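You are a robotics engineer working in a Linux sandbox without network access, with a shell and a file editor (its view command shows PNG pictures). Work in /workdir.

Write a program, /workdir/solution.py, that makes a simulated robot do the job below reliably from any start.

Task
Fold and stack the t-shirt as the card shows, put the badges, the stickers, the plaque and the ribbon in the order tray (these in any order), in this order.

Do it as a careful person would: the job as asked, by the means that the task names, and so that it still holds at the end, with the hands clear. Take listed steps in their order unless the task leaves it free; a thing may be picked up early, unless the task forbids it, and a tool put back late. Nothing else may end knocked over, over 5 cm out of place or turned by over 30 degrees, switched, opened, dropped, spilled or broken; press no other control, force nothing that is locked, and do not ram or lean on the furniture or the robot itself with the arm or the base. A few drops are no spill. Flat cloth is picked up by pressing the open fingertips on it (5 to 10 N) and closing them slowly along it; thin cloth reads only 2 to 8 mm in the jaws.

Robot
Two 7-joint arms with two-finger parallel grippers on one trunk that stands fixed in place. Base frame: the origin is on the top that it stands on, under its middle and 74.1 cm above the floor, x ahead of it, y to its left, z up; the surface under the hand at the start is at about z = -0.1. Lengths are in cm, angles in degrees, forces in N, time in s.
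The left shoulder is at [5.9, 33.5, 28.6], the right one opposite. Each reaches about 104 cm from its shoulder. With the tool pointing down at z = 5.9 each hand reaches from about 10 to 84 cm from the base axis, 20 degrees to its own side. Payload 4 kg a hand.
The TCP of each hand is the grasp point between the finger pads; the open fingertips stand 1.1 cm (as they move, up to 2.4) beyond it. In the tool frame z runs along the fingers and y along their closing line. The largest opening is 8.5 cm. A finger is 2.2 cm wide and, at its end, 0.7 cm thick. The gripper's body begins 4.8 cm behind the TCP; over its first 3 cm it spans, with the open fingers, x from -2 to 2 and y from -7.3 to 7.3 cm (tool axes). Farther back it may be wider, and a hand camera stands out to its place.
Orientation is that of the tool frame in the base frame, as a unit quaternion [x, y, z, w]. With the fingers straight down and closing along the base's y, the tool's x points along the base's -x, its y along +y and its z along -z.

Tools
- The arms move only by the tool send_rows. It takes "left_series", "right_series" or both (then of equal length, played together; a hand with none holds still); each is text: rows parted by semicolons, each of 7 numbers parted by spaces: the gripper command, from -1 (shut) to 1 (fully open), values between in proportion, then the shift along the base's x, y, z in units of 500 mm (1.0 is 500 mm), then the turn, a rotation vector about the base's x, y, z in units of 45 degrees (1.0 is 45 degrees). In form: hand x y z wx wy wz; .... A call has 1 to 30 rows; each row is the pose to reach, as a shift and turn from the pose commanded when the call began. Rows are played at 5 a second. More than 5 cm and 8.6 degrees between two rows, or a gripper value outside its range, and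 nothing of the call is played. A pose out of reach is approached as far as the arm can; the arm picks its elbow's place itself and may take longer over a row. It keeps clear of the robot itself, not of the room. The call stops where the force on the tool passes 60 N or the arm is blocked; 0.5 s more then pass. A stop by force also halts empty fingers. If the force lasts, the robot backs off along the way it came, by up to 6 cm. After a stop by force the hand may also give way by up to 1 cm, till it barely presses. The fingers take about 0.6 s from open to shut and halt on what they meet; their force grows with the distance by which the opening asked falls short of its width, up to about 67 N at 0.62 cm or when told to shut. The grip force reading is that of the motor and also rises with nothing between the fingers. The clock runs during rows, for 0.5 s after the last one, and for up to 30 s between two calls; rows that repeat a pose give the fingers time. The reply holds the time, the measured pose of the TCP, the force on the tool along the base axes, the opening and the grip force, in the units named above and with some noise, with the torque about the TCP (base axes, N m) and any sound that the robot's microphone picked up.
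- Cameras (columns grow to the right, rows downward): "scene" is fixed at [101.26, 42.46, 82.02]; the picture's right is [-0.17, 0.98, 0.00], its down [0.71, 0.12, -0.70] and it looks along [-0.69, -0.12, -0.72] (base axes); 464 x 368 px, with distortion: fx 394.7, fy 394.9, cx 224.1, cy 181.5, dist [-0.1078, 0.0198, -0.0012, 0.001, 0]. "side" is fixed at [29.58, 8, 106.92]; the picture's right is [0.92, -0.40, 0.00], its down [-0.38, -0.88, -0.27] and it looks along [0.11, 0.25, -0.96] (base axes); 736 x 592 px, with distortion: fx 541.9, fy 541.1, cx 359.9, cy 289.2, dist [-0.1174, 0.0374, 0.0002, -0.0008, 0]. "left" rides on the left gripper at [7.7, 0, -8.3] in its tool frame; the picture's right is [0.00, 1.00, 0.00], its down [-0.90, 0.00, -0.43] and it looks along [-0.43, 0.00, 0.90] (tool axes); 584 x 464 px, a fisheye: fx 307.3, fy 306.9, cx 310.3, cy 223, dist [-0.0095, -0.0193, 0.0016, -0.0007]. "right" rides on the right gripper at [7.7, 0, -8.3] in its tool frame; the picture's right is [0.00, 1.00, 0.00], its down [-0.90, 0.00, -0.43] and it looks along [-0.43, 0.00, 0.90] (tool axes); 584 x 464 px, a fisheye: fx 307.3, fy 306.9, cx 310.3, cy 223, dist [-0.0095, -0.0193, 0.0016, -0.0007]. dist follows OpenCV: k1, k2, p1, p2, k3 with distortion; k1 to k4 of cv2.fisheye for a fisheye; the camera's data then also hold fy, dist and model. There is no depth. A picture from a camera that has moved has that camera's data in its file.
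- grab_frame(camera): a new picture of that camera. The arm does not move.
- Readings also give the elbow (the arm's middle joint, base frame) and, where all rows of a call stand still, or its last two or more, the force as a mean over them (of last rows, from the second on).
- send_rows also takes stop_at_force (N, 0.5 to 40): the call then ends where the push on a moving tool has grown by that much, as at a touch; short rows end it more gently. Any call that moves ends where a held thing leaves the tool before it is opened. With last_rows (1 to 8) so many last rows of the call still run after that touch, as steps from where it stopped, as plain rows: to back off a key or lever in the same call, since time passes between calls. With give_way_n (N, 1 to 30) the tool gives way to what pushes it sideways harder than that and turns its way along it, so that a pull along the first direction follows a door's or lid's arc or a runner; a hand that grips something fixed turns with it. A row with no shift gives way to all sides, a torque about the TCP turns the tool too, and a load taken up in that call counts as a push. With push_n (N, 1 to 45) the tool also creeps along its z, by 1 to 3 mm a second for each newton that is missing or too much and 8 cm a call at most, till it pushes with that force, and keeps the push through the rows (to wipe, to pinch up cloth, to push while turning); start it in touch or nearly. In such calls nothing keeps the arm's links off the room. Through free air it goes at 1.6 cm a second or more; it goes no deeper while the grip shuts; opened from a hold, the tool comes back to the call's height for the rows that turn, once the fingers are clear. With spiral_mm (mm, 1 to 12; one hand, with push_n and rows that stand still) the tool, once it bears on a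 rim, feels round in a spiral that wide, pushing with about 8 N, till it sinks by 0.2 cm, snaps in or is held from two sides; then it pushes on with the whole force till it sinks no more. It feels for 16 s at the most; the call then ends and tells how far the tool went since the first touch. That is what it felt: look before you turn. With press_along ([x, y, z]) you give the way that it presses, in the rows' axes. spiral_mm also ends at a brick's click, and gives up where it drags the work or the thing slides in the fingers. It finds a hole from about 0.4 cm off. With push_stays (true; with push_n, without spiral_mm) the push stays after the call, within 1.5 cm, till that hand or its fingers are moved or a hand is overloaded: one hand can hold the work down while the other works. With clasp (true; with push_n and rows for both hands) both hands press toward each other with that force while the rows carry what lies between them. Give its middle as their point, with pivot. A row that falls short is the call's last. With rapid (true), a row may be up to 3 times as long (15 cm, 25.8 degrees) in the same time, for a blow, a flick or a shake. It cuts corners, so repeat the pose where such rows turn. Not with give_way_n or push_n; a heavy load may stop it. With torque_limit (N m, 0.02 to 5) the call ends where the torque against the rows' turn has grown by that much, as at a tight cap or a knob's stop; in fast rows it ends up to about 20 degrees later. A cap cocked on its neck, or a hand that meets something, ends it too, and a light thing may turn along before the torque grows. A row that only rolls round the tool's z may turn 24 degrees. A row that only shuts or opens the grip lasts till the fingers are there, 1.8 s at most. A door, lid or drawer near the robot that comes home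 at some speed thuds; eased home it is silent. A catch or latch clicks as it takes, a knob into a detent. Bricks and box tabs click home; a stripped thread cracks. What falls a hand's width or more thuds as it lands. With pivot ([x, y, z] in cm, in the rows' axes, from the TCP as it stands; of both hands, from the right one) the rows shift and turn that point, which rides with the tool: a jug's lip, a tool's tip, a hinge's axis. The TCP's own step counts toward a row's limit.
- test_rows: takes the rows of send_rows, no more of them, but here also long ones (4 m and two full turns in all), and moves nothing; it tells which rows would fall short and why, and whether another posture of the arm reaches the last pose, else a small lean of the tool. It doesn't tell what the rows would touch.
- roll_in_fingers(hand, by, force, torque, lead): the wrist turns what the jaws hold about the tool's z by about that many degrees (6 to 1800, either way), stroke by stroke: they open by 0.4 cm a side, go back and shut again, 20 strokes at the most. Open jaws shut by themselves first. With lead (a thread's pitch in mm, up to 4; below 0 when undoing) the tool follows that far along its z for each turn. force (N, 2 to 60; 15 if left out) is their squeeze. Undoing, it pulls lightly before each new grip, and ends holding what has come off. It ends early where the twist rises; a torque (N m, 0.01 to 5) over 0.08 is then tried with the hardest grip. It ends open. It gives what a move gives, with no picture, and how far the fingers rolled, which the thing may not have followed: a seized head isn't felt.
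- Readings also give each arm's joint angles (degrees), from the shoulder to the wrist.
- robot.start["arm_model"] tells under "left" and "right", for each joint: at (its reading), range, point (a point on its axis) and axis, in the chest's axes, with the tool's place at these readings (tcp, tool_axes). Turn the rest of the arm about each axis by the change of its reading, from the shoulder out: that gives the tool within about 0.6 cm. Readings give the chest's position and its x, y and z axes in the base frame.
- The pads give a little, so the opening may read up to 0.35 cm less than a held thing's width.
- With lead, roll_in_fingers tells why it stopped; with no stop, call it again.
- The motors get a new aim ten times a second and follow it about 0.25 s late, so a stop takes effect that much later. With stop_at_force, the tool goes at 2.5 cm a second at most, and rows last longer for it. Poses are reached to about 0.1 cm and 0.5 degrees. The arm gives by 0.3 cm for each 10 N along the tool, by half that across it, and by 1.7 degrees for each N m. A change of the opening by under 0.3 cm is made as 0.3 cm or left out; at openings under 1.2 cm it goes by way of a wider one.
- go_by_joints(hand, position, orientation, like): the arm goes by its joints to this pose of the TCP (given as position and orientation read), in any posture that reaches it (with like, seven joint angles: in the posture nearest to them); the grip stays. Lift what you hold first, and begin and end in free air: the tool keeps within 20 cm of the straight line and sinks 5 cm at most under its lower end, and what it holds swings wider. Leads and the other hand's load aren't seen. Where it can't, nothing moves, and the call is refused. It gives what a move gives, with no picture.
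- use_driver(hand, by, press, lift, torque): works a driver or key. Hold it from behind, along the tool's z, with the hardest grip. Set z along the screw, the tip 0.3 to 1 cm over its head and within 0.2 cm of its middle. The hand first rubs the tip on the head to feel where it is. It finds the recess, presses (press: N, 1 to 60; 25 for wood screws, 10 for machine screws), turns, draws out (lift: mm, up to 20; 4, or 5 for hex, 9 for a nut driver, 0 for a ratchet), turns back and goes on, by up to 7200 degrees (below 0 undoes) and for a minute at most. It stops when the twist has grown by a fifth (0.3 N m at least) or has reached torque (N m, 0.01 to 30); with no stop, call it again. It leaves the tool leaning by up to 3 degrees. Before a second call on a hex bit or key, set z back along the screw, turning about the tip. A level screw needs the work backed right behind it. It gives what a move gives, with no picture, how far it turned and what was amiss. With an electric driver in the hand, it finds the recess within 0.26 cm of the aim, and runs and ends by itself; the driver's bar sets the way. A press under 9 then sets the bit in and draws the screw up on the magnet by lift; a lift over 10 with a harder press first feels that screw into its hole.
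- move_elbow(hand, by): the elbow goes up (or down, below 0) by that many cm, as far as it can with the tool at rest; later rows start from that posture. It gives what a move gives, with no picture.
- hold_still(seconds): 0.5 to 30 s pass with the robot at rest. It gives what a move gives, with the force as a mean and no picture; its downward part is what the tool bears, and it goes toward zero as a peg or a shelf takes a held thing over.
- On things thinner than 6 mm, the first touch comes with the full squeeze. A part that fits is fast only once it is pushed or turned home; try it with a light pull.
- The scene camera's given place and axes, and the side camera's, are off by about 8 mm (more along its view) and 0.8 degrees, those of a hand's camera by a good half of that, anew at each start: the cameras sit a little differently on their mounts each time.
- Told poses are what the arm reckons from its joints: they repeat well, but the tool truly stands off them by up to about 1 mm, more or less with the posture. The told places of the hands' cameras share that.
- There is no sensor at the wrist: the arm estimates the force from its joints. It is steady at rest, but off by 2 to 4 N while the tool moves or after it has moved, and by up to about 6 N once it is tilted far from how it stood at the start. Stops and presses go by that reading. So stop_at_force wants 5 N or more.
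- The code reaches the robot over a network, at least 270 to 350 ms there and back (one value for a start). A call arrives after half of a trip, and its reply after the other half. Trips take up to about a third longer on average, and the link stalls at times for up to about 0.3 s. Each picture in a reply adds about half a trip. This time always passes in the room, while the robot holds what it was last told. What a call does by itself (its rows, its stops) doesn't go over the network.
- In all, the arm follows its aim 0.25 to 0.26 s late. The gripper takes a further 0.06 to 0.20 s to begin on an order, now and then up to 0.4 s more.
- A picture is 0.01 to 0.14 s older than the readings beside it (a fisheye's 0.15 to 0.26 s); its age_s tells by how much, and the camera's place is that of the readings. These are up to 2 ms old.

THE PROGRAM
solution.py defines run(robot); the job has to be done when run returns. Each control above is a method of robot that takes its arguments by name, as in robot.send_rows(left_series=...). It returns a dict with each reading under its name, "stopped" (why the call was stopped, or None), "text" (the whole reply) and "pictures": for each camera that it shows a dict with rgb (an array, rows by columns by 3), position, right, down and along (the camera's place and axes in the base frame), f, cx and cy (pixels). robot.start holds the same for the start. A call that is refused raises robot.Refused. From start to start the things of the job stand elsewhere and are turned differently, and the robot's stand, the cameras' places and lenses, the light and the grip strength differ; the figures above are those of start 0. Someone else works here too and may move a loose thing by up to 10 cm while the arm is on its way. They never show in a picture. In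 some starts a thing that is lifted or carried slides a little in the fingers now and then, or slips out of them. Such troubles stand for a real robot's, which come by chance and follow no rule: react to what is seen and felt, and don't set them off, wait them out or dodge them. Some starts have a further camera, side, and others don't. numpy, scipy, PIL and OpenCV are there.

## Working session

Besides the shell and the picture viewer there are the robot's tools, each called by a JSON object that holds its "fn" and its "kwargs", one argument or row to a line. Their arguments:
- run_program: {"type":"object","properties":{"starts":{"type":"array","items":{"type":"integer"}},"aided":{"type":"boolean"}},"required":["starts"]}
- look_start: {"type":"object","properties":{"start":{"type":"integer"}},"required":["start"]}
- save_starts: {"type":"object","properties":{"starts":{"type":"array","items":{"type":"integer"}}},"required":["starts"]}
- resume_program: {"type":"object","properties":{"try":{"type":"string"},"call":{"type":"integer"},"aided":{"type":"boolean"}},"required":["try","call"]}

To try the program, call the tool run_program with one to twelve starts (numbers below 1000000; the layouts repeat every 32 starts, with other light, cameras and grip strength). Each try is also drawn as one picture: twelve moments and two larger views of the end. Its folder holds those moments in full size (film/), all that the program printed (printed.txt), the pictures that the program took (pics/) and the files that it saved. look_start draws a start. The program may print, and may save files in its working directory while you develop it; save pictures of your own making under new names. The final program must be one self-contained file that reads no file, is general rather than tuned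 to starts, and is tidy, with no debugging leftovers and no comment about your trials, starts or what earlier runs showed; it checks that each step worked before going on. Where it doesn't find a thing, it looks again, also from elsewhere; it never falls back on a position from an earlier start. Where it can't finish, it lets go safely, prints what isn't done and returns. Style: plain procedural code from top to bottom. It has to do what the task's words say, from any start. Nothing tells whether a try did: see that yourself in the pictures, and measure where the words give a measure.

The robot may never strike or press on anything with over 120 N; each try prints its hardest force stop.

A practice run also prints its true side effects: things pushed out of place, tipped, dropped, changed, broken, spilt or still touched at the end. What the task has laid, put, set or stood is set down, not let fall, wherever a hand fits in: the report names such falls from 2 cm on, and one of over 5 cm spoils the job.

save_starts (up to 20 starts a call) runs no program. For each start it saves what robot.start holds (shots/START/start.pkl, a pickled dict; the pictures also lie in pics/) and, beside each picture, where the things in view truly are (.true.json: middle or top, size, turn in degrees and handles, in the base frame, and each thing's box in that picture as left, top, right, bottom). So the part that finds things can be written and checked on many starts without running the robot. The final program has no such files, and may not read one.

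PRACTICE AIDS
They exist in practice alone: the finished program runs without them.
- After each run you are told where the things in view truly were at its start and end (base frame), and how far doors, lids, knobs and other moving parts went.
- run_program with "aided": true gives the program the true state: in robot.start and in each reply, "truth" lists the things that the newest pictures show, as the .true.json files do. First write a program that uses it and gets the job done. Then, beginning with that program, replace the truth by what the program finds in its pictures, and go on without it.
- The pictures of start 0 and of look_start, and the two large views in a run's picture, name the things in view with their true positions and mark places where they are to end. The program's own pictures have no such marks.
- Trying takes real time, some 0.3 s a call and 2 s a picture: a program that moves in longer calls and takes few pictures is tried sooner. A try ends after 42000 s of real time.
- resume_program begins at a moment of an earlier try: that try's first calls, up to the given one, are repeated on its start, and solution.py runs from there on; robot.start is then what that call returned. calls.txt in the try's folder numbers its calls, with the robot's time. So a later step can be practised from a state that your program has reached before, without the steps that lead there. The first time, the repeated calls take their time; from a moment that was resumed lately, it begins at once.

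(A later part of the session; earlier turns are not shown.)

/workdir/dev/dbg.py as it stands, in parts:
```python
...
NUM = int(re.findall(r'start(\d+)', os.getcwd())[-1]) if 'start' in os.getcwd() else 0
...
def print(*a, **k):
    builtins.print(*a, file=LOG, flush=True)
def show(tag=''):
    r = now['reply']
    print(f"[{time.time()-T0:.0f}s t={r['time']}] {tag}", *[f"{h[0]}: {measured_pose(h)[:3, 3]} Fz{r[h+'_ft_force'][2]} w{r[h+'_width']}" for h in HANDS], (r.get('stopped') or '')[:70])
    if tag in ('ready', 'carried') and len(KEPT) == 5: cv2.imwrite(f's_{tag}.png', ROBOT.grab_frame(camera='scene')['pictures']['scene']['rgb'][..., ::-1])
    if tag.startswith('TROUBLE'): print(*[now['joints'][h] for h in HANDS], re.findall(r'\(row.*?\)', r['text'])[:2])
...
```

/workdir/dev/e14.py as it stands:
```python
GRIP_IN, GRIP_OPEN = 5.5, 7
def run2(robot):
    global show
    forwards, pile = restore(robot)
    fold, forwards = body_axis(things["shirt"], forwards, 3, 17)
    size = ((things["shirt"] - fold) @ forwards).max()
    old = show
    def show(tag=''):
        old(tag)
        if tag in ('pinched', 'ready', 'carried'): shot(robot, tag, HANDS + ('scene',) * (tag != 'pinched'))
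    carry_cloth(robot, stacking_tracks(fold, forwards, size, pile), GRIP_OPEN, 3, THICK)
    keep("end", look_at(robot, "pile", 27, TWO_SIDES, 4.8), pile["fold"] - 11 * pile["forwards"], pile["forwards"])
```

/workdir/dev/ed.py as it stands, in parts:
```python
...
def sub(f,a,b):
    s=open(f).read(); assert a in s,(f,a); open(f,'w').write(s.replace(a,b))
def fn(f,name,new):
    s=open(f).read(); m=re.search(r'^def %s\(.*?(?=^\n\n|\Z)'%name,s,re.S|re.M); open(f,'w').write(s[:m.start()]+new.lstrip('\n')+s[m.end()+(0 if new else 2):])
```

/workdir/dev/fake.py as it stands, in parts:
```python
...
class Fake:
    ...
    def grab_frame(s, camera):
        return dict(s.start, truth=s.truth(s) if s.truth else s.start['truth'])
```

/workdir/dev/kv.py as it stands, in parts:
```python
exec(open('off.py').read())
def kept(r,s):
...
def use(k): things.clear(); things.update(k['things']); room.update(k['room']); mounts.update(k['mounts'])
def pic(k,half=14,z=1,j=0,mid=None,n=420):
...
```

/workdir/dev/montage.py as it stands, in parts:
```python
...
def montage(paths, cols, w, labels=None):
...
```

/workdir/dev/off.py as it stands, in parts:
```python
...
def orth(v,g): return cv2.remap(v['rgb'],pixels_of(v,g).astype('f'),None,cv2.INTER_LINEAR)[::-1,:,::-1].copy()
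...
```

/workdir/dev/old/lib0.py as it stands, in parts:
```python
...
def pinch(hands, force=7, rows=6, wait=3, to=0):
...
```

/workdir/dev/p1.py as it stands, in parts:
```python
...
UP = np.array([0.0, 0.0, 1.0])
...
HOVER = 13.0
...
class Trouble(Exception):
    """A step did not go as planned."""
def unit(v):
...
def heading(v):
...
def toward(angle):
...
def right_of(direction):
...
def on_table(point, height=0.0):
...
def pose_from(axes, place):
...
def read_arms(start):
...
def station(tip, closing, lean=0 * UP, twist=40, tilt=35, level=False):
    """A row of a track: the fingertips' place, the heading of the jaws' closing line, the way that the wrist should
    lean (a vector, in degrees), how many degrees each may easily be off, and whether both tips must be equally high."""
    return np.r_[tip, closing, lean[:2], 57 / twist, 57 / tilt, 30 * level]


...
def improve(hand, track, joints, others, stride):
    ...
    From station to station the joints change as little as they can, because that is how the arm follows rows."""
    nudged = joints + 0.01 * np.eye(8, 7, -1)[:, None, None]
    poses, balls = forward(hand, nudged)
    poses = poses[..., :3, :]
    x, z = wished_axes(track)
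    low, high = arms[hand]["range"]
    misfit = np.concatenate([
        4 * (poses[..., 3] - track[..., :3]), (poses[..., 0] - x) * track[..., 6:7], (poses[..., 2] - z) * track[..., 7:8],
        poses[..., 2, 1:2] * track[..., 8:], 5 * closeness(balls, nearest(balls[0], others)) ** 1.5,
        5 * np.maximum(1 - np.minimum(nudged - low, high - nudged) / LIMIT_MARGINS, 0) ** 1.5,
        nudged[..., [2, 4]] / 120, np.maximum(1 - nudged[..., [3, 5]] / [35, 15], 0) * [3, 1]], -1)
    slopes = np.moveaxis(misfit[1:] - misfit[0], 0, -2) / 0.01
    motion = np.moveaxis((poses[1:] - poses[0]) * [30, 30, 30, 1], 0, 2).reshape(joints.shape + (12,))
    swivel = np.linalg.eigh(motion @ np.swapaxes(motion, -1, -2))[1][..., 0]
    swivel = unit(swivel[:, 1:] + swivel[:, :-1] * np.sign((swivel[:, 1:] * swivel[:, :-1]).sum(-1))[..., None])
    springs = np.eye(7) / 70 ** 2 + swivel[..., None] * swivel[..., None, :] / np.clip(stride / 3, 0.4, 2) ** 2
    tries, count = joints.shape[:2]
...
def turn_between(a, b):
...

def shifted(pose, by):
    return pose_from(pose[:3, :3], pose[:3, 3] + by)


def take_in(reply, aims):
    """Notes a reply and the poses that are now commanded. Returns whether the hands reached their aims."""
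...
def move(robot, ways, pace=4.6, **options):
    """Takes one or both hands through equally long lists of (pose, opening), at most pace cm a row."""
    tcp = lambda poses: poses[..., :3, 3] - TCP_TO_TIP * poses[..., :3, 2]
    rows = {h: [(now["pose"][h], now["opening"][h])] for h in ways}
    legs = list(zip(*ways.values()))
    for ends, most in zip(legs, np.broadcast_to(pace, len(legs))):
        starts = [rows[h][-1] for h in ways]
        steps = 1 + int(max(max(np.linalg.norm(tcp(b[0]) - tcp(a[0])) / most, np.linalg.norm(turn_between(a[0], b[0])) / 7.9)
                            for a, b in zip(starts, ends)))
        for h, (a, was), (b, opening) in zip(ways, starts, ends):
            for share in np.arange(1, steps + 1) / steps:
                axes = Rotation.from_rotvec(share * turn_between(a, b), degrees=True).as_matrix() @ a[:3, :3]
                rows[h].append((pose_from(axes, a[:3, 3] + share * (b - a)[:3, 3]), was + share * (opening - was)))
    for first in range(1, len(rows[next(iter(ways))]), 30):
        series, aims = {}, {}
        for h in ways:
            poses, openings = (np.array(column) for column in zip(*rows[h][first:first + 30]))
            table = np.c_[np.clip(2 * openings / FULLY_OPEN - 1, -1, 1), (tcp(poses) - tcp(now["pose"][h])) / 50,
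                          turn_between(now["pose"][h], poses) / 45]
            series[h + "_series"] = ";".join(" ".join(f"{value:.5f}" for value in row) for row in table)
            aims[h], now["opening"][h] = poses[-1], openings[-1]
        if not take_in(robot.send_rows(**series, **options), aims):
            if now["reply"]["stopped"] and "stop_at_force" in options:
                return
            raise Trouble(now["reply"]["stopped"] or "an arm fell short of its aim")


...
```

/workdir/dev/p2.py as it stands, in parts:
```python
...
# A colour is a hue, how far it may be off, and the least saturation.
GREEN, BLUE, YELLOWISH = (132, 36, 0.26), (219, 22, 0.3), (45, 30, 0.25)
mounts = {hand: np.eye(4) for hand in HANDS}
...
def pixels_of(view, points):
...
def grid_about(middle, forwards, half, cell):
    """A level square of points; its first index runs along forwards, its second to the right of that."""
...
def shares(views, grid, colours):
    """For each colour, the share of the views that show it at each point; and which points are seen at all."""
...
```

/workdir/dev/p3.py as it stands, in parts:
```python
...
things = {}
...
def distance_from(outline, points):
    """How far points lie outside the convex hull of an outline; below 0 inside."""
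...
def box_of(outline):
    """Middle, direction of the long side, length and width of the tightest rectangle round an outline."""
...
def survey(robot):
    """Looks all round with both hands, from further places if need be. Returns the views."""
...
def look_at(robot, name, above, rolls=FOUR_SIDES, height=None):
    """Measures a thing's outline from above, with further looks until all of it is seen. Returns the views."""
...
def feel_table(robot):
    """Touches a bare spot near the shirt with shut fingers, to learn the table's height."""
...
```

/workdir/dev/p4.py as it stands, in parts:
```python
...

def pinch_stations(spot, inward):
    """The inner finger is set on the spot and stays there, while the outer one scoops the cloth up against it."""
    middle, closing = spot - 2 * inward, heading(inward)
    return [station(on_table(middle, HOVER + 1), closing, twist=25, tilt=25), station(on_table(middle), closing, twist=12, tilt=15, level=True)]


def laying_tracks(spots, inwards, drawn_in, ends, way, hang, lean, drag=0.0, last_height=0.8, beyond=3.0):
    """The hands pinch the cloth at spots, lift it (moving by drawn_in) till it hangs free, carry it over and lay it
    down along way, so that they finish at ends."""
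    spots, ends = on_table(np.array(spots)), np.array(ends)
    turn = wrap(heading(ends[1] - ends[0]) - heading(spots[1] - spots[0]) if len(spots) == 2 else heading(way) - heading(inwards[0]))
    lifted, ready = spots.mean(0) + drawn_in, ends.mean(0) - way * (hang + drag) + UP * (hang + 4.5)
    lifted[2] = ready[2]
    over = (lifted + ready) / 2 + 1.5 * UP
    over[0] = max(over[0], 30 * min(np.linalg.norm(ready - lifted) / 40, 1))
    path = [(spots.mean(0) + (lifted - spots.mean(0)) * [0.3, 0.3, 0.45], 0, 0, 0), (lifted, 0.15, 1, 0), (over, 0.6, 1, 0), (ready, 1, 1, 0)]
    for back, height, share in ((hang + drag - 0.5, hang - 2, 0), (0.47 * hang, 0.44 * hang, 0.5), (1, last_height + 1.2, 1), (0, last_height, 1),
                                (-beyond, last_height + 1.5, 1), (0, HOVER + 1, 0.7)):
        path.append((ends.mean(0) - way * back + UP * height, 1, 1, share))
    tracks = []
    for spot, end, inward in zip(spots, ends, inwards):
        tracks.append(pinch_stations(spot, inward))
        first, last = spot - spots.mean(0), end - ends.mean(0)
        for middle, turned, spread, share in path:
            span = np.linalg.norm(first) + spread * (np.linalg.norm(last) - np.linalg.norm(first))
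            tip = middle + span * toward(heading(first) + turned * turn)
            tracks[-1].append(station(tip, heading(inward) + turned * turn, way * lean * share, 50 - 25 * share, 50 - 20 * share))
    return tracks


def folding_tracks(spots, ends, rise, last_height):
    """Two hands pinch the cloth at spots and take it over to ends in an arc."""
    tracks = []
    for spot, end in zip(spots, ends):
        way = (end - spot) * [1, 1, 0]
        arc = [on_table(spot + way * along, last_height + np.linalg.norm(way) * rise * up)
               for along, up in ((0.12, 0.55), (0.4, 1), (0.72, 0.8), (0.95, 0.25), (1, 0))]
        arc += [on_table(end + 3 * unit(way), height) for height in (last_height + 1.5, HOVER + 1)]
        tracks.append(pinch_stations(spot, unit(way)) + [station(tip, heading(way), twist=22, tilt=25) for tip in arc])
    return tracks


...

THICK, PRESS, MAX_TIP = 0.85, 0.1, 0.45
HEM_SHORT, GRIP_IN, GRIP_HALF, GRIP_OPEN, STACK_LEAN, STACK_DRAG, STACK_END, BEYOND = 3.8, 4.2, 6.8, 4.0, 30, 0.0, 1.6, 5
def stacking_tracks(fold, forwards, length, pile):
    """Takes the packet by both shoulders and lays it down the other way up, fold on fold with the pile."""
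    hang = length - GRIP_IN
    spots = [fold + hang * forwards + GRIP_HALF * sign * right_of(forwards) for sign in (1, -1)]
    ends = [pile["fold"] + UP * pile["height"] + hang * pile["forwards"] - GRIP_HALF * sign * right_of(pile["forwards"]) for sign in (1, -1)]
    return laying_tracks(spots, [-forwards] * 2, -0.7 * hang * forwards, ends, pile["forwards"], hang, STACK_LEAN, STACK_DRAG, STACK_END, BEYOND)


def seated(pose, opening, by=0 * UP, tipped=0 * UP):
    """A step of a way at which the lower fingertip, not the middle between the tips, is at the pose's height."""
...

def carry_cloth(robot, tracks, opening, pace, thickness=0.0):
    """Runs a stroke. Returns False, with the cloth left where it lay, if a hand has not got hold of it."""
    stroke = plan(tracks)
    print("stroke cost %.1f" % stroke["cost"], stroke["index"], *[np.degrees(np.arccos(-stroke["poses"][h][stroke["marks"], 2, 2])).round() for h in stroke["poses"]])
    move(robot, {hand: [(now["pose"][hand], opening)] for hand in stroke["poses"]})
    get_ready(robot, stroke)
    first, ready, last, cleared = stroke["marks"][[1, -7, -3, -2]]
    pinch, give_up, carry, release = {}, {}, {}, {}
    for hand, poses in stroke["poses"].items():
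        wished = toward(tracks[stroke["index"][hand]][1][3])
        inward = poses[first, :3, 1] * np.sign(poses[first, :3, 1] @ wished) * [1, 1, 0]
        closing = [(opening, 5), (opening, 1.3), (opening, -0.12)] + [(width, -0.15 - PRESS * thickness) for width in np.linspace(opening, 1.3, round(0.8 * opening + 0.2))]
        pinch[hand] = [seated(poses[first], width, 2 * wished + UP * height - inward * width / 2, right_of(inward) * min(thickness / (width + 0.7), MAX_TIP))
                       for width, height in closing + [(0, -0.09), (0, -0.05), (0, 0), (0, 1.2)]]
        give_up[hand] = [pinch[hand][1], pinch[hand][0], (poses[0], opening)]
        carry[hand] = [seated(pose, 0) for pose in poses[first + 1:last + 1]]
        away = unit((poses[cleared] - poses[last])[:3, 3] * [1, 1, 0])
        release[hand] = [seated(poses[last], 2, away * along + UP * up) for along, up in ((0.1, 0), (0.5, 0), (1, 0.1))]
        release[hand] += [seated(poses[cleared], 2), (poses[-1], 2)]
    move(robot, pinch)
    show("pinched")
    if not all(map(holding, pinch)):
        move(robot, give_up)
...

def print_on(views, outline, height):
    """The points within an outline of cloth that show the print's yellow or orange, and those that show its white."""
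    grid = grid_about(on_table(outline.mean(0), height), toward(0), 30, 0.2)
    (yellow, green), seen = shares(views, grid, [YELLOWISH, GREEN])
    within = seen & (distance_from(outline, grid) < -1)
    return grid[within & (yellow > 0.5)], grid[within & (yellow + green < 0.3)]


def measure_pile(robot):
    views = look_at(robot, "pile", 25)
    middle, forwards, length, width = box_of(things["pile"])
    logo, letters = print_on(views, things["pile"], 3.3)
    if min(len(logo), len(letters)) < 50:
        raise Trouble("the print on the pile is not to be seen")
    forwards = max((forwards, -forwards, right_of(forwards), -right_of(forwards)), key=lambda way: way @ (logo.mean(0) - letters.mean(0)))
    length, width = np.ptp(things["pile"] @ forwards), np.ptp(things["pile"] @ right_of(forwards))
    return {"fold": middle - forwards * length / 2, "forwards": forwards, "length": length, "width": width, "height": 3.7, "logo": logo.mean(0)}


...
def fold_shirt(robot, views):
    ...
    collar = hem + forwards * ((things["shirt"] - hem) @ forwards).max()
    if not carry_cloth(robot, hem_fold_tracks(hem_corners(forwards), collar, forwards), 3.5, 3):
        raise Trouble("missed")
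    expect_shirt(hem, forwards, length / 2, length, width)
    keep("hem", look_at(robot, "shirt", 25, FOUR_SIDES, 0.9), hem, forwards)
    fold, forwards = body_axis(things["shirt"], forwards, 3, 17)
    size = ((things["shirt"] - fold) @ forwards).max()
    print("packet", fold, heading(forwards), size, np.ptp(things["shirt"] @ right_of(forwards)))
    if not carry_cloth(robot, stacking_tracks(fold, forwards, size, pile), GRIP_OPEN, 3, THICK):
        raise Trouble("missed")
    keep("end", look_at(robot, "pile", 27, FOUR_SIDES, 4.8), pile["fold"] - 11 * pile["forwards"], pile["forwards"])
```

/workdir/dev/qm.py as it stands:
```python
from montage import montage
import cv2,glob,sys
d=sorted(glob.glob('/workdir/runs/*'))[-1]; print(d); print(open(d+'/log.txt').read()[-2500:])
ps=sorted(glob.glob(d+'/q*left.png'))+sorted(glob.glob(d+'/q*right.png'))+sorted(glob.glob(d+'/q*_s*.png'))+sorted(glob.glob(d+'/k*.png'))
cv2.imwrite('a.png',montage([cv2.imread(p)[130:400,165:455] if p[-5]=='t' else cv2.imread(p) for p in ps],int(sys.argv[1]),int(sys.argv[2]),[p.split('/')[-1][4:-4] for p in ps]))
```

View /workdir/runs/019_start13/film.png

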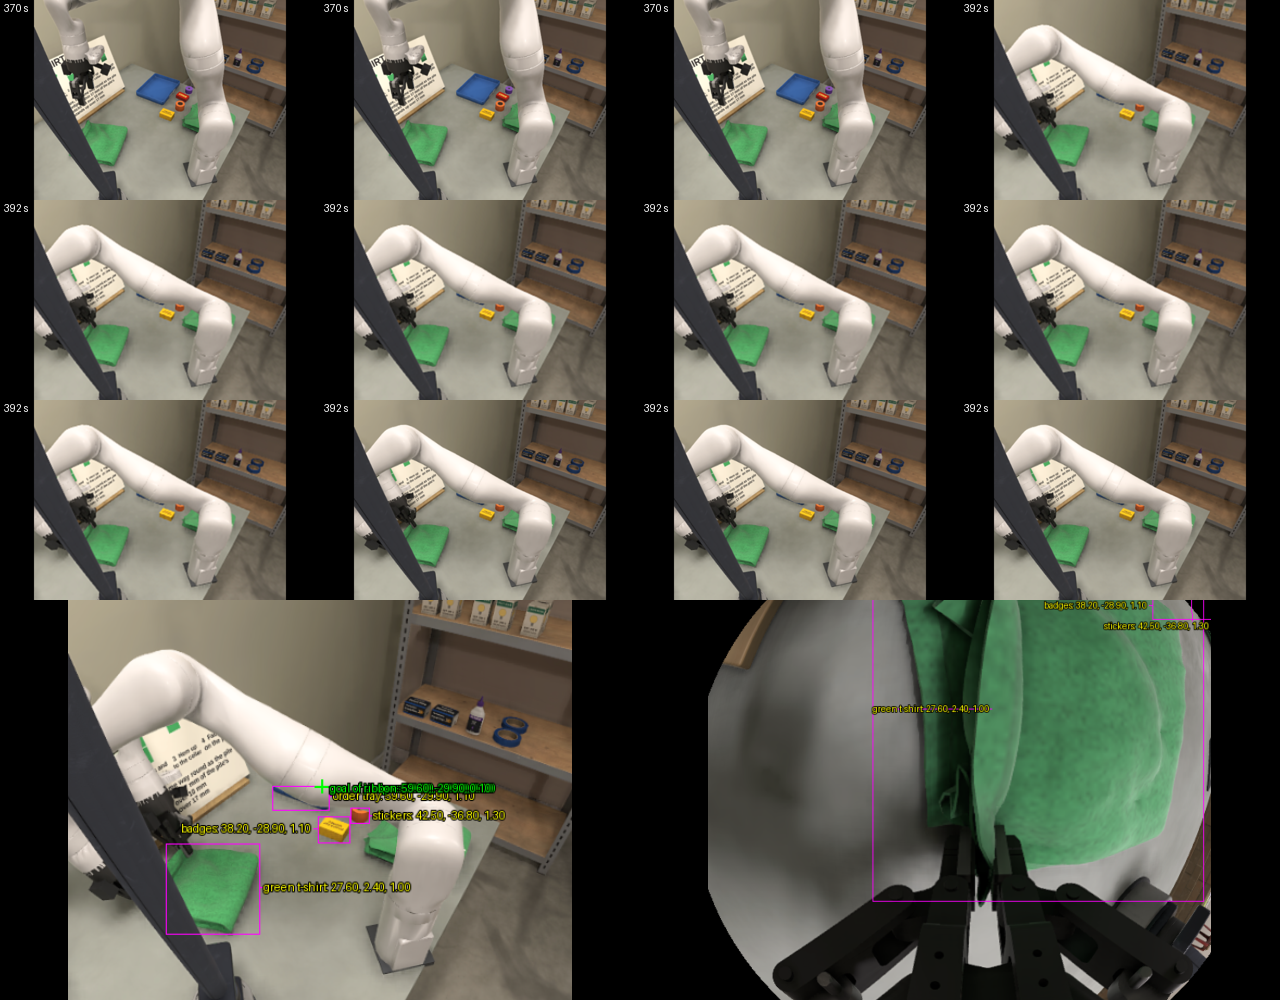

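```bash
cd /workdir/dev; python - <<'E'
from ed import *
sub('p1.py','poses[..., 2, 1:2] * track[..., 8:]','(poses[..., 2, 1:2] - np.cross(z, x)[..., 2:]) * track[..., 8:]')
sub('p1.py','and whether both tips must be equally high.','and whether the closing line must keep its slope.')
sub('p1.py','''def shifted(pose, by):''','''def part_way(a, b, share):
    axes = Rotation.from_rotvec(share * turn_between(a, b), degrees=True).as_matrix() @ a[:3, :3]
    return pose_from(axes, a[:3, 3] + share * (b - a)[:3, 3])


def shifted(pose, by):''')
sub('p1.py','''            for share in np.arange(1, steps + 1) / steps:
                axes = Rotation.from_rotvec(share * turn_between(a, b), degrees=True).as_matrix() @ a[:3, :3]
                rows[h].append((pose_from(axes, a[:3, 3] + share * (b - a)[:3, 3]), was + share * (opening - was)))
''','''            rows[h] += [(part_way(a, b, share), was + share * (opening - was)) for share in np.arange(1, steps + 1) / steps]
''')
fn('p4.py','seated','''def seated(pose, opening, by=0 * UP):
    """A step of a way at which the lower fingertip, not the middle between the tips, is at the pose's height."""
    return shifted(pose, by + UP * (abs(pose[2, 0]) + abs(pose[2, 1]) * (opening / 2 + 0.5))), opening
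''')
fn('p4.py','pinch_stations','''def pinch_stations(spot, inward, tipped):
    """The inner finger is set on the spot and stays there, while the outer one scoops the cloth up against it.
    On many layers the hand tips outward as it shuts, so that the outer finger stays on the table."""
    middle, closing = spot - 2 * inward, heading(inward)
    return [station(on_table(middle, HOVER + 1), closing, twist=25, tilt=25)] + [
        station(on_table(middle), closing, -inward * tipped * share, twist=12, tilt=15, level=True) for share in (TIP0, 1)]
''')
sub('p4.py','last_height=0.8, beyond=3.0):','last_height=0.8, beyond=3.0, tipped=0.0):')
sub('p4.py','pinch_stations(spot, inward))','pinch_stations(spot, inward, tipped))')
sub('p4.py','pinch_stations(spot, unit(way))','pinch_stations(spot, unit(way), 0)')
sub('p4.py','STACK_END, BEYOND)','STACK_END, BEYOND, TIPPED)')
sub('p4.py','THICK, PRESS, MAX_TIP = 0.85, 0.1, 0.45','TIPPED, TIP0, PRESS = 17, 0.37, 0.25')
sub('p4.py','pace, thickness=0.0):','pace, press=0.15):')
sub('p4.py','GRIP_OPEN, 3, THICK):','GRIP_OPEN, 3, PRESS):')
sub('p4.py','first, ready, last, cleared = stroke["marks"][[1, -7, -3, -2]]','down, first, ready, last, cleared = stroke["marks"][[1, 2, -7, -3, -2]]')
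sub('p4.py','''        closing = [(opening, 5), (opening, 1.3), (opening, -0.12)] + [(width, -0.15 - PRESS * thickness) for width in np.linspace(opening, 1.3, round(0.8 * opening + 0.2))]
        pinch[hand] = [seated(poses[first], width, 2 * wished + UP * height - inward * width / 2, right_of(inward) * min(thickness / (width + 0.7), MAX_TIP))
                       for width, height in closing + [(0, -0.09), (0, -0.05), (0, 0), (0, 1.2)]]
''','''        closing = [(opening, 5), (opening, 1.3), (opening, -0.12)] + [(width, -press) for width in np.linspace(opening, 1.3, round(0.8 * opening + 0.2))]
        pinch[hand] = [seated(part_way(poses[down], poses[first], np.interp(width, [1.3, opening], [1, 0])), width,
                              2 * wished + UP * height - inward * width / 2)
                       for width, height in closing + [(0, 0.06 - press), (0, -0.05), (0, 0), (0, 1.2)]]
''')
sub('e14.py','3, THICK','3, PRESS')
E
grep -n "level=" p?.py; bash mk.sh p1.py p2.py p3.py p4.py p5.py dbg.py res.py e14.py; rm a.png
```

```text
p1.py:140:def station(tip, closing, lean=0 * UP, twist=40, tilt=35, level=False):
p4.py:10:        station(on_table(middle), closing, -inward * tipped * share, twist=12, tilt=15, level=True) for share in (TIP0, 1)]
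```

{"fn": "resume_program", "kwargs": {
  "try": "016_start13",
  "call": 127,
  "aided": true
}}

```text
start 13: the program ran to its end; ended at 426 s after 24 calls; force stops 0; side effects: none; picture: runs/020_start13/film.png
truly, at the start (base frame, cm): green t-shirt middle [20.7, -1.1, 2.8], its own corners (two of the hem, then the upper outer ends) [[16.3, -7.7, -0.2], [20.0, -1.4, -0.2], [31.6, -3.1, -0.2], [11.3, -0.9, -0.2]], the middle of its top edge [27.6, 4.2, 0.2], 20% lying open; badges middle [38.2, -28.9, 1.1], turned 48.0 degrees; order tray top [59.6, -29.9, 0.1], turned -42.0 degrees; stickers middle [42.5, -36.8, 1.3], turned -50.0 degrees; plaque middle [49.9, -40.8, 0.7], turned 39.0 degrees; ribbon middle [54.2, -45.9, 1.1], turned 102.0 degrees; folded green t-shirt middle [29.9, -47.2, 2.7]; folded green t-shirt middle [29.8, -46.3, 0.7]; order tray middle [59.6, -29.9, 1.1], turned -42.0 degrees
truly, at the end (base frame, cm): green t-shirt middle [28.7, -48.6, 5.1], its own corners (two of the hem, then the upper outer ends) [[33.4, -38.0, 6.0], [37.0, -43.9, 6.4], [26.7, -47.4, 4.6], [32.1, -50.4, 5.0]], the middle of its top edge [34.1, -41.2, 6.5], 27% lying open; badges middle [38.2, -28.9, 1.1], turned 48.0 degrees; order tray top [59.6, -29.9, 0.1], turned -42.0 degrees; stickers middle [42.5, -36.8, 1.3], turned -50.0 degrees; plaque middle [49.9, -40.8, 0.7], turned 39.0 degrees; ribbon middle [54.2, -45.9, 1.1], turned 102.0 degrees; folded green t-shirt middle [30.0, -47.1, 2.5]; folded green t-shirt middle [29.9, -46.3, 0.6]
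```

```bash
cd /workdir/dev; python qm.py 5 340
```

```text
/workdir/runs/020_start13
stroke cost 9.8 {'left': 0, 'right': 1} [ 9.  9. 13. 13. 14. 19. 44. 44. 43. 43. 42. 41. 44.] [ 8. 10. 21. 10. 19.  3. 16. 17. 18. 23. 25. 23. 19.]
[42s t=390.4] pinched l: [36.9  6.1  1. ] Fz2.3 w0.65 r: [24.6 11.8  1.2] Fz-0.9 w0.6 
[189s t=401.2] ready l: [ 17.6 -50.3  25.2] Fz1.2 w0.55 r: [ 27.3 -59.5  24.7] Fz-0.3 w0.48 
[269s t=406.1] carried l: [ 28.7 -38.2   5.5] Fz3.0 w0.55 r: [ 38.7 -47.5   5.3] Fz0.2 w0.48 
     go right 2 by 87 in 5.3 s, off 9.0
[334s t=425.6] end 2 views l: [40.5  4.9 21.4] Fz0.7 w8.47 r: [ 29.7 -47.1  26.7] Fz-0.2 w8.52 
    truth {'centre': [28.7, -48.6, 5.1], 'corners': [[16.1, -49.0, 6.2], [30.1, -60.7, 4.2], [42.0, -44.9, 4.6], [29.2, -33.9, 3.8]], 'top_z': 7.7, 'own_corners': [[33.4, -38.0, 6.0], [37.0, -43.9, 6.4], [26.7, -47.4, 4.6], [32.1, -50.4, 5.0]], 'lies_open': 0.27, 'neck': [34.1, -41.2, 6.5]}
```

View /workdir/dev/a.png

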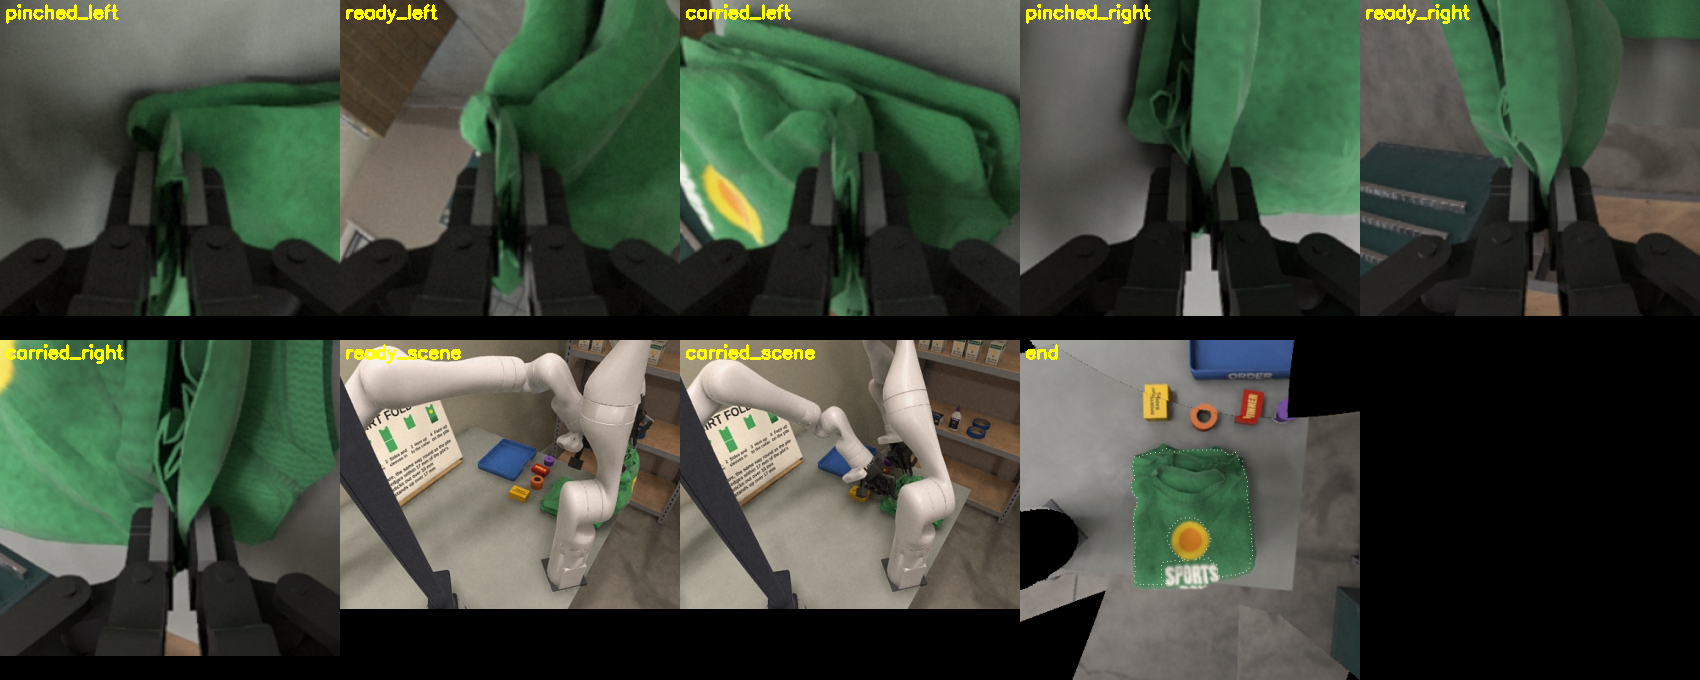

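```bash
cd /workdir/dev; ls ../runs/020_start13/pics | tail; python - <<'E'
exec(open('kv.py').read())
k=kept('020',13)[0]; use(k)
ims=[v['rgb'][...,::-1].copy() for v in k['views']]
ims.append(cv2.imread(sorted(glob.glob('/workdir/runs/020_start13/film/*'))[-1]))
print(ims[-1].shape)
ims+=[pic(k,15,5.5,j,n=560) for j in (0,1)]
k=kept('016',13)[4]; ims.append(pic(k,15,1.2,1,n=560))
cv2.imwrite('a.png',montage(ims,3,584))
E
```

```text
175_left.json
175_left.png
176_right.json
176_right.png
177_scene.json
177_scene.png
182_right.json
182_right.png
184_right.json
184_right.png
(400, 640, 3)
```

View /workdir/dev/a.png

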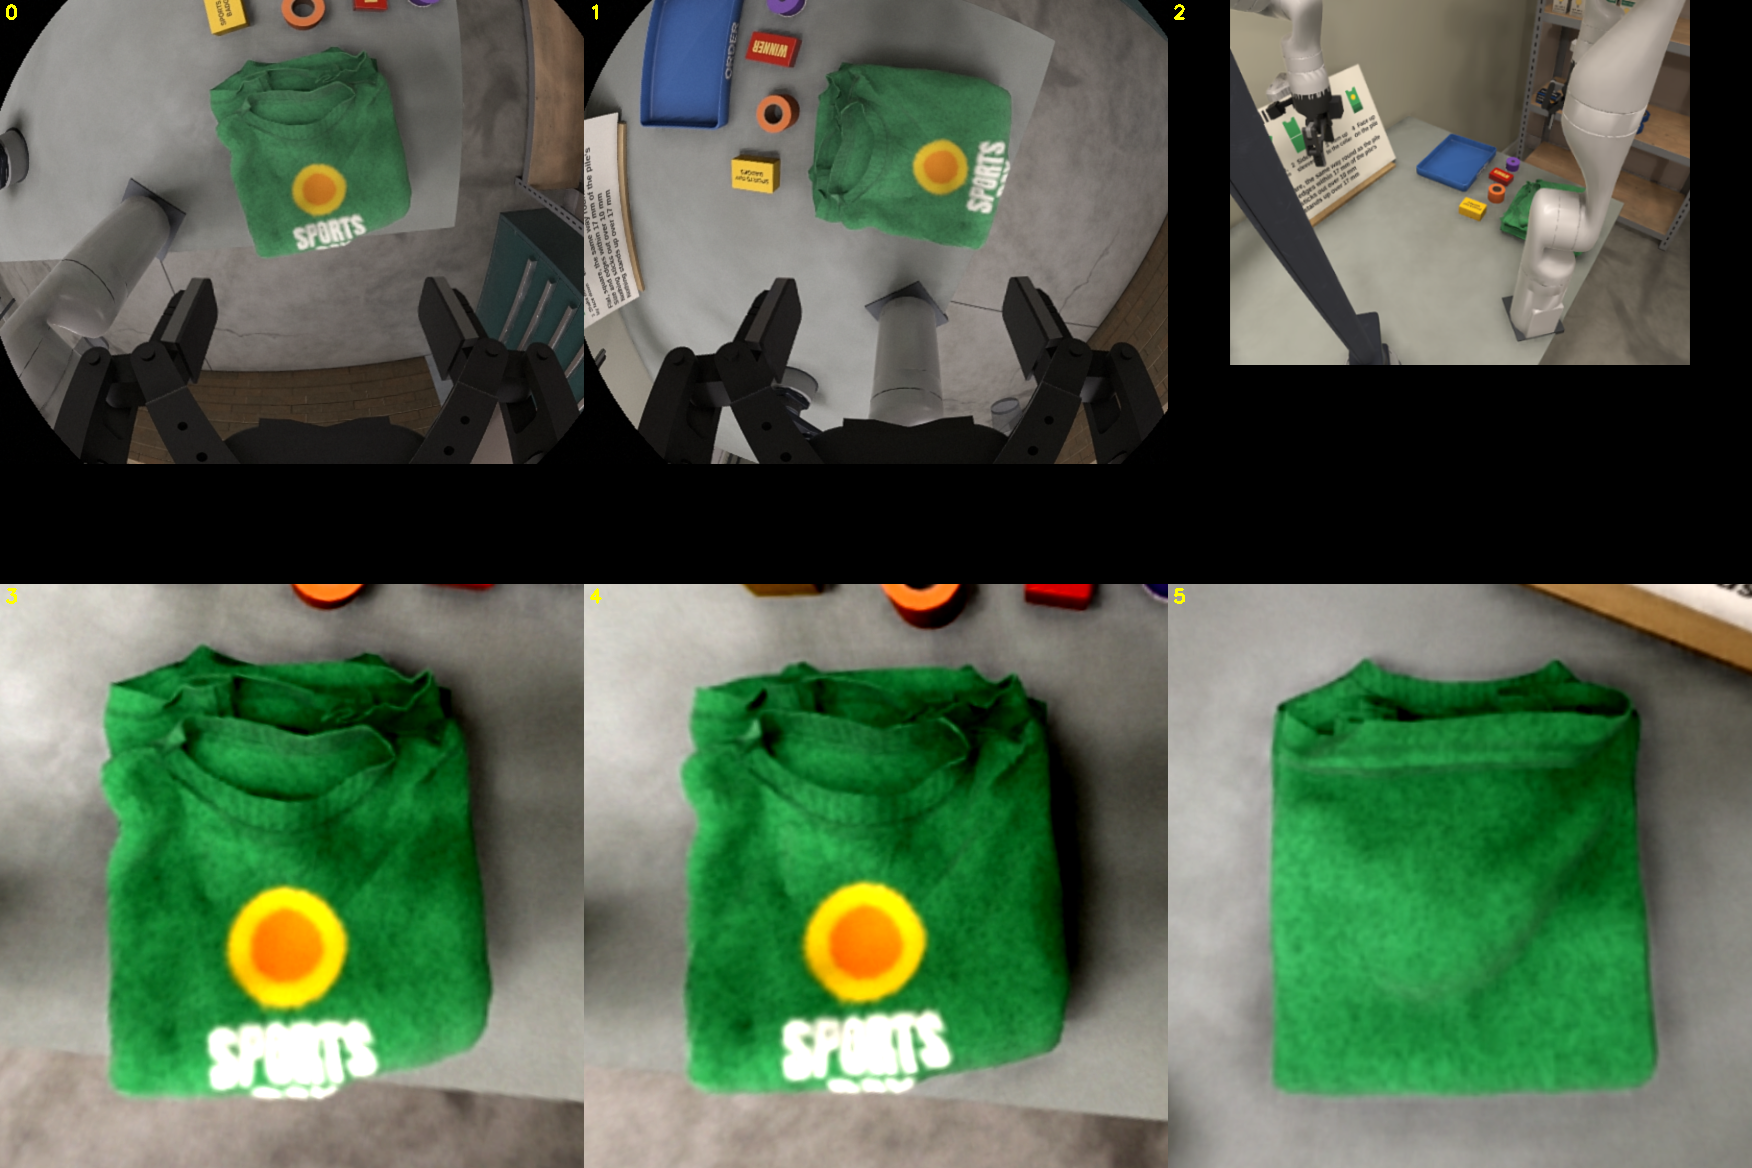

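```bash
cd /workdir/dev; head -12 ../runs/016_start9/log.txt | cut -c1-200 | grep -v touch; python - <<'E'
from montage import montage
import cv2,glob
ps=sorted(glob.glob('/workdir/runs/016_start8/pics/*.png'))[-3:]+sorted(glob.glob('/workdir/runs/016_start9/k*.png'))+sorted(glob.glob('/workdir/runs/016_start9/pics/*.png'))[-4:]
cv2.imwrite('a.png',montage(ps,5,380))
E
```

```text
(4.2, 5, 30, 0, 1.6, 5)
     go right 2 by 40 in 2.8 s, off 8.9
[31s t=29.6] surveyed l: [ 30.  -13.9  36. ] Fz-0.3 w8.51 r: [ 30.  -51.8  36. ] Fz-1.2 w8.51 
{'fold': array([ 20.5, -55.5,  -0.2]), 'forwards': array([0.7, 0.7, 0. ]), 'length': np.float64(21.505626506695187), 'width': np.float64(18.228267799310217), 'height': 3.7, 'logo': array([ 26.9, -48.9
place 26.4 [ 15.1 -26.   -0.2] 30.0 [16.6  6.2  1.9  1.1  1.5  1.9 13.7] 53
place 8.9 [ 36.1 -15.   -0.2] 110.0 [4.7 0.  1.6 7.4] 110
stroke cost 7.4 {'left': 0, 'right': 1} [ 4. 17. 19. 11.  9. 16.  9.  2.  3.  1.  3.  2.] [11.  1. 27. 28. 22.  7.  8. 29. 29. 28. 28. 17.]
[331s t=112.7] pinched l: [11.2 -3.2  1.3] Fz-0.5 w0.44 r: [26.9 -5.9  1. ] Fz-3.3 w0.4 
[512s t=122.0] ready l: [47.2 -7.6 34.1] Fz-0.2 w0.44 r: [ 25.8 -36.5  33.8] Fz-0.1 w0.36 
[585s t=126.9] carried l: [23.5 10.   0.7] Fz1.4 w0.44 r: [  2.  -19.1   0.9] Fz-0.1 w0.36 
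     go right 2 by 46 in 3.0 s, off 8.9
```

View /workdir/dev/a.png

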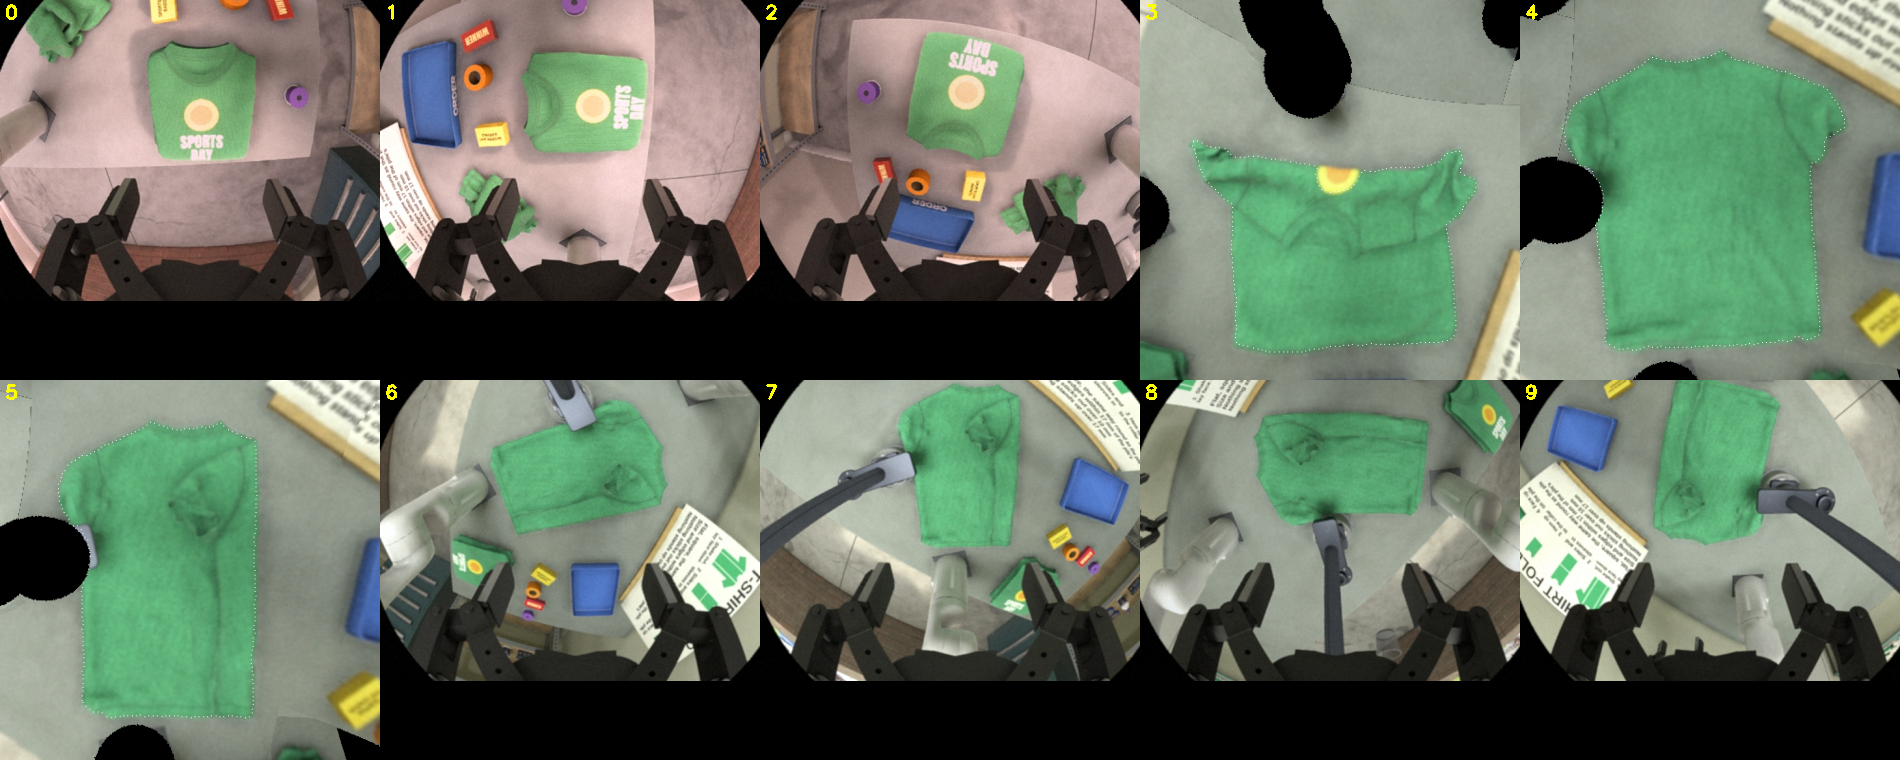

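```bash
cd /workdir/dev; python - <<'E'
from ed import *
fn('p4.py','print_on','''def print_on(views, outline, height):
    """The points within an outline of cloth that show the print."""
    grid = grid_about(on_table(outline.mean(0), height), toward(0), 30, 0.2)
    (green,), seen = shares(views, grid, [GREEN])
    return grid[seen & (distance_from(outline, grid) < -1.5) & (green < 0.3)]
''')
fn('p4.py','measure_pile','''def measure_pile(robot):
    """The print lies toward the fold, away from the collar."""
    printed = print_on(look_at(robot, "pile", 25), things["pile"], 3.3)
    if len(printed) < 200:
        raise Trouble("the print on the pile is not to be seen")
    middle, along, _, _ = box_of(things["pile"])
    forwards = max((along, -along, right_of(along), -right_of(along)), key=lambda way: way @ (middle - printed.mean(0)))
    length, width = np.ptp(things["pile"] @ forwards), np.ptp(things["pile"] @ right_of(forwards))
    return {"fold": middle - forwards * length / 2, "forwards": forwards, "length": length, "width": width, "height": 3.7}
''')
sub('p4.py','beyond=3.0, tipped=0.0):','beyond=3.0, tipped=0.0, mid=(0.47, 0.44), sweep=1.5):')
sub('p4.py','(0.47 * hang, 0.44 * hang, 0.5)','(mid[0] * hang, mid[1] * hang, 0.5)')
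sub('p4.py','(-beyond, last_height + 1.5, 1)','(-beyond, last_height + sweep, 1)')
sub('p4.py','(0, HOVER + 1, 0.7)','(3 - beyond, HOVER + 1, 0.7)')
sub('p4.py','BEYOND, TIPPED)','BEYOND, TIPPED, MID, SWEEP)')
sub('p4.py','TIPPED, TIP0, PRESS = 17, 0.37, 0.25','TIPPED, TIP0, PRESS, MID, SWEEP, OVER = 17, 0.37, 0.25, (0.38, 0.58), 0.3, 0')
sub('p4.py','+ hang * pile["forwards"] -','+ (hang + OVER) * pile["forwards"] -')
sub('p2.py','GREEN, BLUE, YELLOWISH = (132, 36, 0.26), (219, 22, 0.3), (45, 30, 0.25)','GREEN, BLUE = (132, 36, 0.26), (219, 22, 0.3)')
E
cat > st.py <<'E'
exec(open('kv.py').read())
def heights(k,mid,way,half=15,cell=.1,zs=np.arange(-.2,10,.2)):
    use(k); V=k['views']; G=[]
    for v in V:
        g=np.log(v['rgb'][...,1].astype('f')+8); G.append(cv2.GaussianBlur(g,(0,0),.8)-cv2.GaussianBlur(g,(0,0),4))
    sc=[]
    for z in zs:
        g=grid_about(on_table(mid,z),way,half,cell); P=[pixels_of(v,g).astype('f') for v in V]
        I=[cv2.remap(a*v['clear'],p,None,1) for a,v,p in zip(G,V,P)]
        I=[i/np.sqrt(cv2.GaussianBlur(i*i,(0,0),3)+1e-5) for i in I]
        sc.append(cv2.GaussianBlur(sum(I)**2-sum(i*i for i in I),(0,0),5))
    sc=ndimage.gaussian_filter1d(np.array(sc),1,axis=0); H=cv2.medianBlur(np.float32(zs[sc.argmax(0)]),5)
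    g=grid_about(on_table(mid),way,half,cell)+cv2.GaussianBlur(H,(0,0),1.5)[...,None]*UP
    W=[cv2.remap(v['clear'],pixels_of(v,g).astype('f'),None,0)[::-1,:,None].astype('f') for v in V]
    im=sum(orth(v,g)*w for v,w in zip(V,W))/np.maximum(sum(W),1)
    return H[::-1],im.astype('uint8')
def hpic(H,lo,hi):
    im=cv2.applyColorMap(np.uint8(np.clip((np.floor(H*2)/2-lo)/(hi-lo),0,1)*255),cv2.COLORMAP_TURBO)
    return im
if __name__=='__main__':
    ims=[];L=[]
    for s in (0,1,10,13,16,19):
        k=kept('016',s)[4]; use(k); H,im=heights(k,box_of(things['shirt'])[0],k['way'],zs=np.arange(-.2,6,.2))
        c=H[60:250,70:230]; ims+=[pic(k,15,2,0,n=300),hpic(H,0,5)]; L+=[s,'%.1f %.1f'%(np.median(c),np.percentile(c,99))]
    cv2.imwrite('a.png',montage(ims,6,300,L))
E
python st.py; for s in 0 1 10 13 16 19; do grep -A1 '] hem' ../runs/016_start$s/log.txt | grep -o "top_z': [0-9.]*"; done
cat > e15.py <<'E'
ARC, LIMP = (0.38, 0.58), (0.47, 0.44)
VAR = {0: (5.2, 6.5, 45, 3, 1.6, 0.3, ARC, 0), 26: (5.2, 6.5, 60, 0, 1.6, 0.3, ARC, 0), 13: (5.2, 6.5, 45, 3, 1.6, 0.0, ARC, 0), 4: (4.5, 5.5, 45, 3, 1.2, 0.3, ARC, 0),
       1: (4.5, 5.5, 45, 1, 1.6, 0.0, ARC, 0), 2: (5.2, 6.5, 60, 3, 1.6, 0.3, ARC, 0), 14: (5.2, 6.5, 30, 3, 1.6, -0.3, ARC, 0), 16: (4.5, 5.5, 60, 3, 2.2, 0.0, ARC, 0),
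       10: (5.2, 6.5, 45, 3, 1.6, 0.3, LIMP, 0), 19: (4.5, 5.5, 45, 3, 1.6, 0.3, ARC, 0), 20: (5.2, 6.5, 45, 1, 2.2, -0.6, ARC, 0), 8: (4.0, 5, 45, 2, 1.6, 0.3, ARC, 0)}
GRIP_IN, GRIP_OPEN, STACK_LEAN, STACK_DRAG, STACK_END, SWEEP, MID, OVER = VAR[NUM % 32]
def run2(robot):
    print(VAR[NUM % 32])
    read_arms(robot.start); take_in(robot.start, {})
    views = survey(robot); show('surveyed')
    feel_table(robot)
    fold_shirt(robot, views)
    cv2.imwrite('s_end.png', robot.grab_frame(camera='scene')['pictures']['scene']['rgb'][..., ::-1])
E
bash mk.sh p1.py p2.py p3.py p4.py p5.py dbg.py e15.py; cat h1.py h1.sh
```

```text
top_z': 4.4
top_z': 3.9
top_z': 3.4
top_z': 4.0
top_z': 3.7
top_z': 2.9
# kinematic dry run of the cloth part
exec(open('kv.py').read()); from fake import Fake
import builtins,os
K=kept('014',11); SH=[np.c_[(k['things']['shirt']-k['at'])@k['way'],(k['things']['shirt']-k['at'])@right_of(k['way'])] for k in K]
c,s_=np.cos(.152),np.sin(.152); SH[0]=(SH[0]-[6,5.4])@np.array([[c,s_],[-s_,c]]); SH[3]*=[1,.93]; SH[4]=SH[4]*[.95,.93]+[2.2,0]
rng=np.random.default_rng(int(os.environ.get('SEED',0)))
def show(*a): pass
def snap(r,h): return None
def trace(v,name,h=None): return things[name],True
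def keep(tag,views,at,way):
    global stage
    if stage<2: at=at+rng.normal(size=3)*[.7,.7,0]
    if stage<5: things['shirt']=at+SH[stage]@[way,right_of(way)]
    stage+=1
def measure_pile(robot): look_at(robot,'pile',25); return PILE
_cc=carry_cloth
def carry_cloth(robot,*a):
    pickle.dump((a,dict(now['joints'])),open(f'/tmp/tr{s}_{stage}.pkl','wb')); robot.worst=0; r=_cc(robot,*a); builtins.print('w%.2f'%robot.worst,end=' | ' if robot.worst<.7 else ' '+robot.why+'\n'); return r
def print(*a):
    if str(a[0]).startswith('stroke'): builtins.print(a[0][12:],end=' ')
    if str(a[0]).startswith('place'): builtins.print(*a)
_bp=best_place
def best_place(*a):
    f=f'/tmp/bp{s}_{len(a[0])}_{stage}.pkl'
    if os.environ.get('NEW') or not os.path.exists(f): pickle.dump(_bp(*a),open(f,'wb'))
    return pickle.load(open(f,'rb'))
_tr=travel
def travel(robot,goals):
    try: _tr(robot,goals)
    except Trouble: pickle.dump((s,dict(now['joints']),goals),open(f'/tmp/fail{s}.pkl','wb')); raise
for s in map(int,sys.argv[1:]):
    PILE=scene(s); stage=0; f=Fake(s,globals()); now['opening']=dict.fromkeys(HANDS,8.5); builtins.print('==',s,end=' ')
    try: fold_shirt(f,None); builtins.print(f.r['time'])
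    except Trouble as e: builtins.print('TROUBLE',stage,e)
export OMP_NUM_THREADS=1 OPENBLAS_NUM_THREADS=1
python3 h1.py 0 1 4 9 10 13 > /tmp/o1 2>&1 & python3 h1.py 18 19 21 25 26 28 > /tmp/o2 2>&1; wait; cat /tmp/o1 /tmp/o2
```

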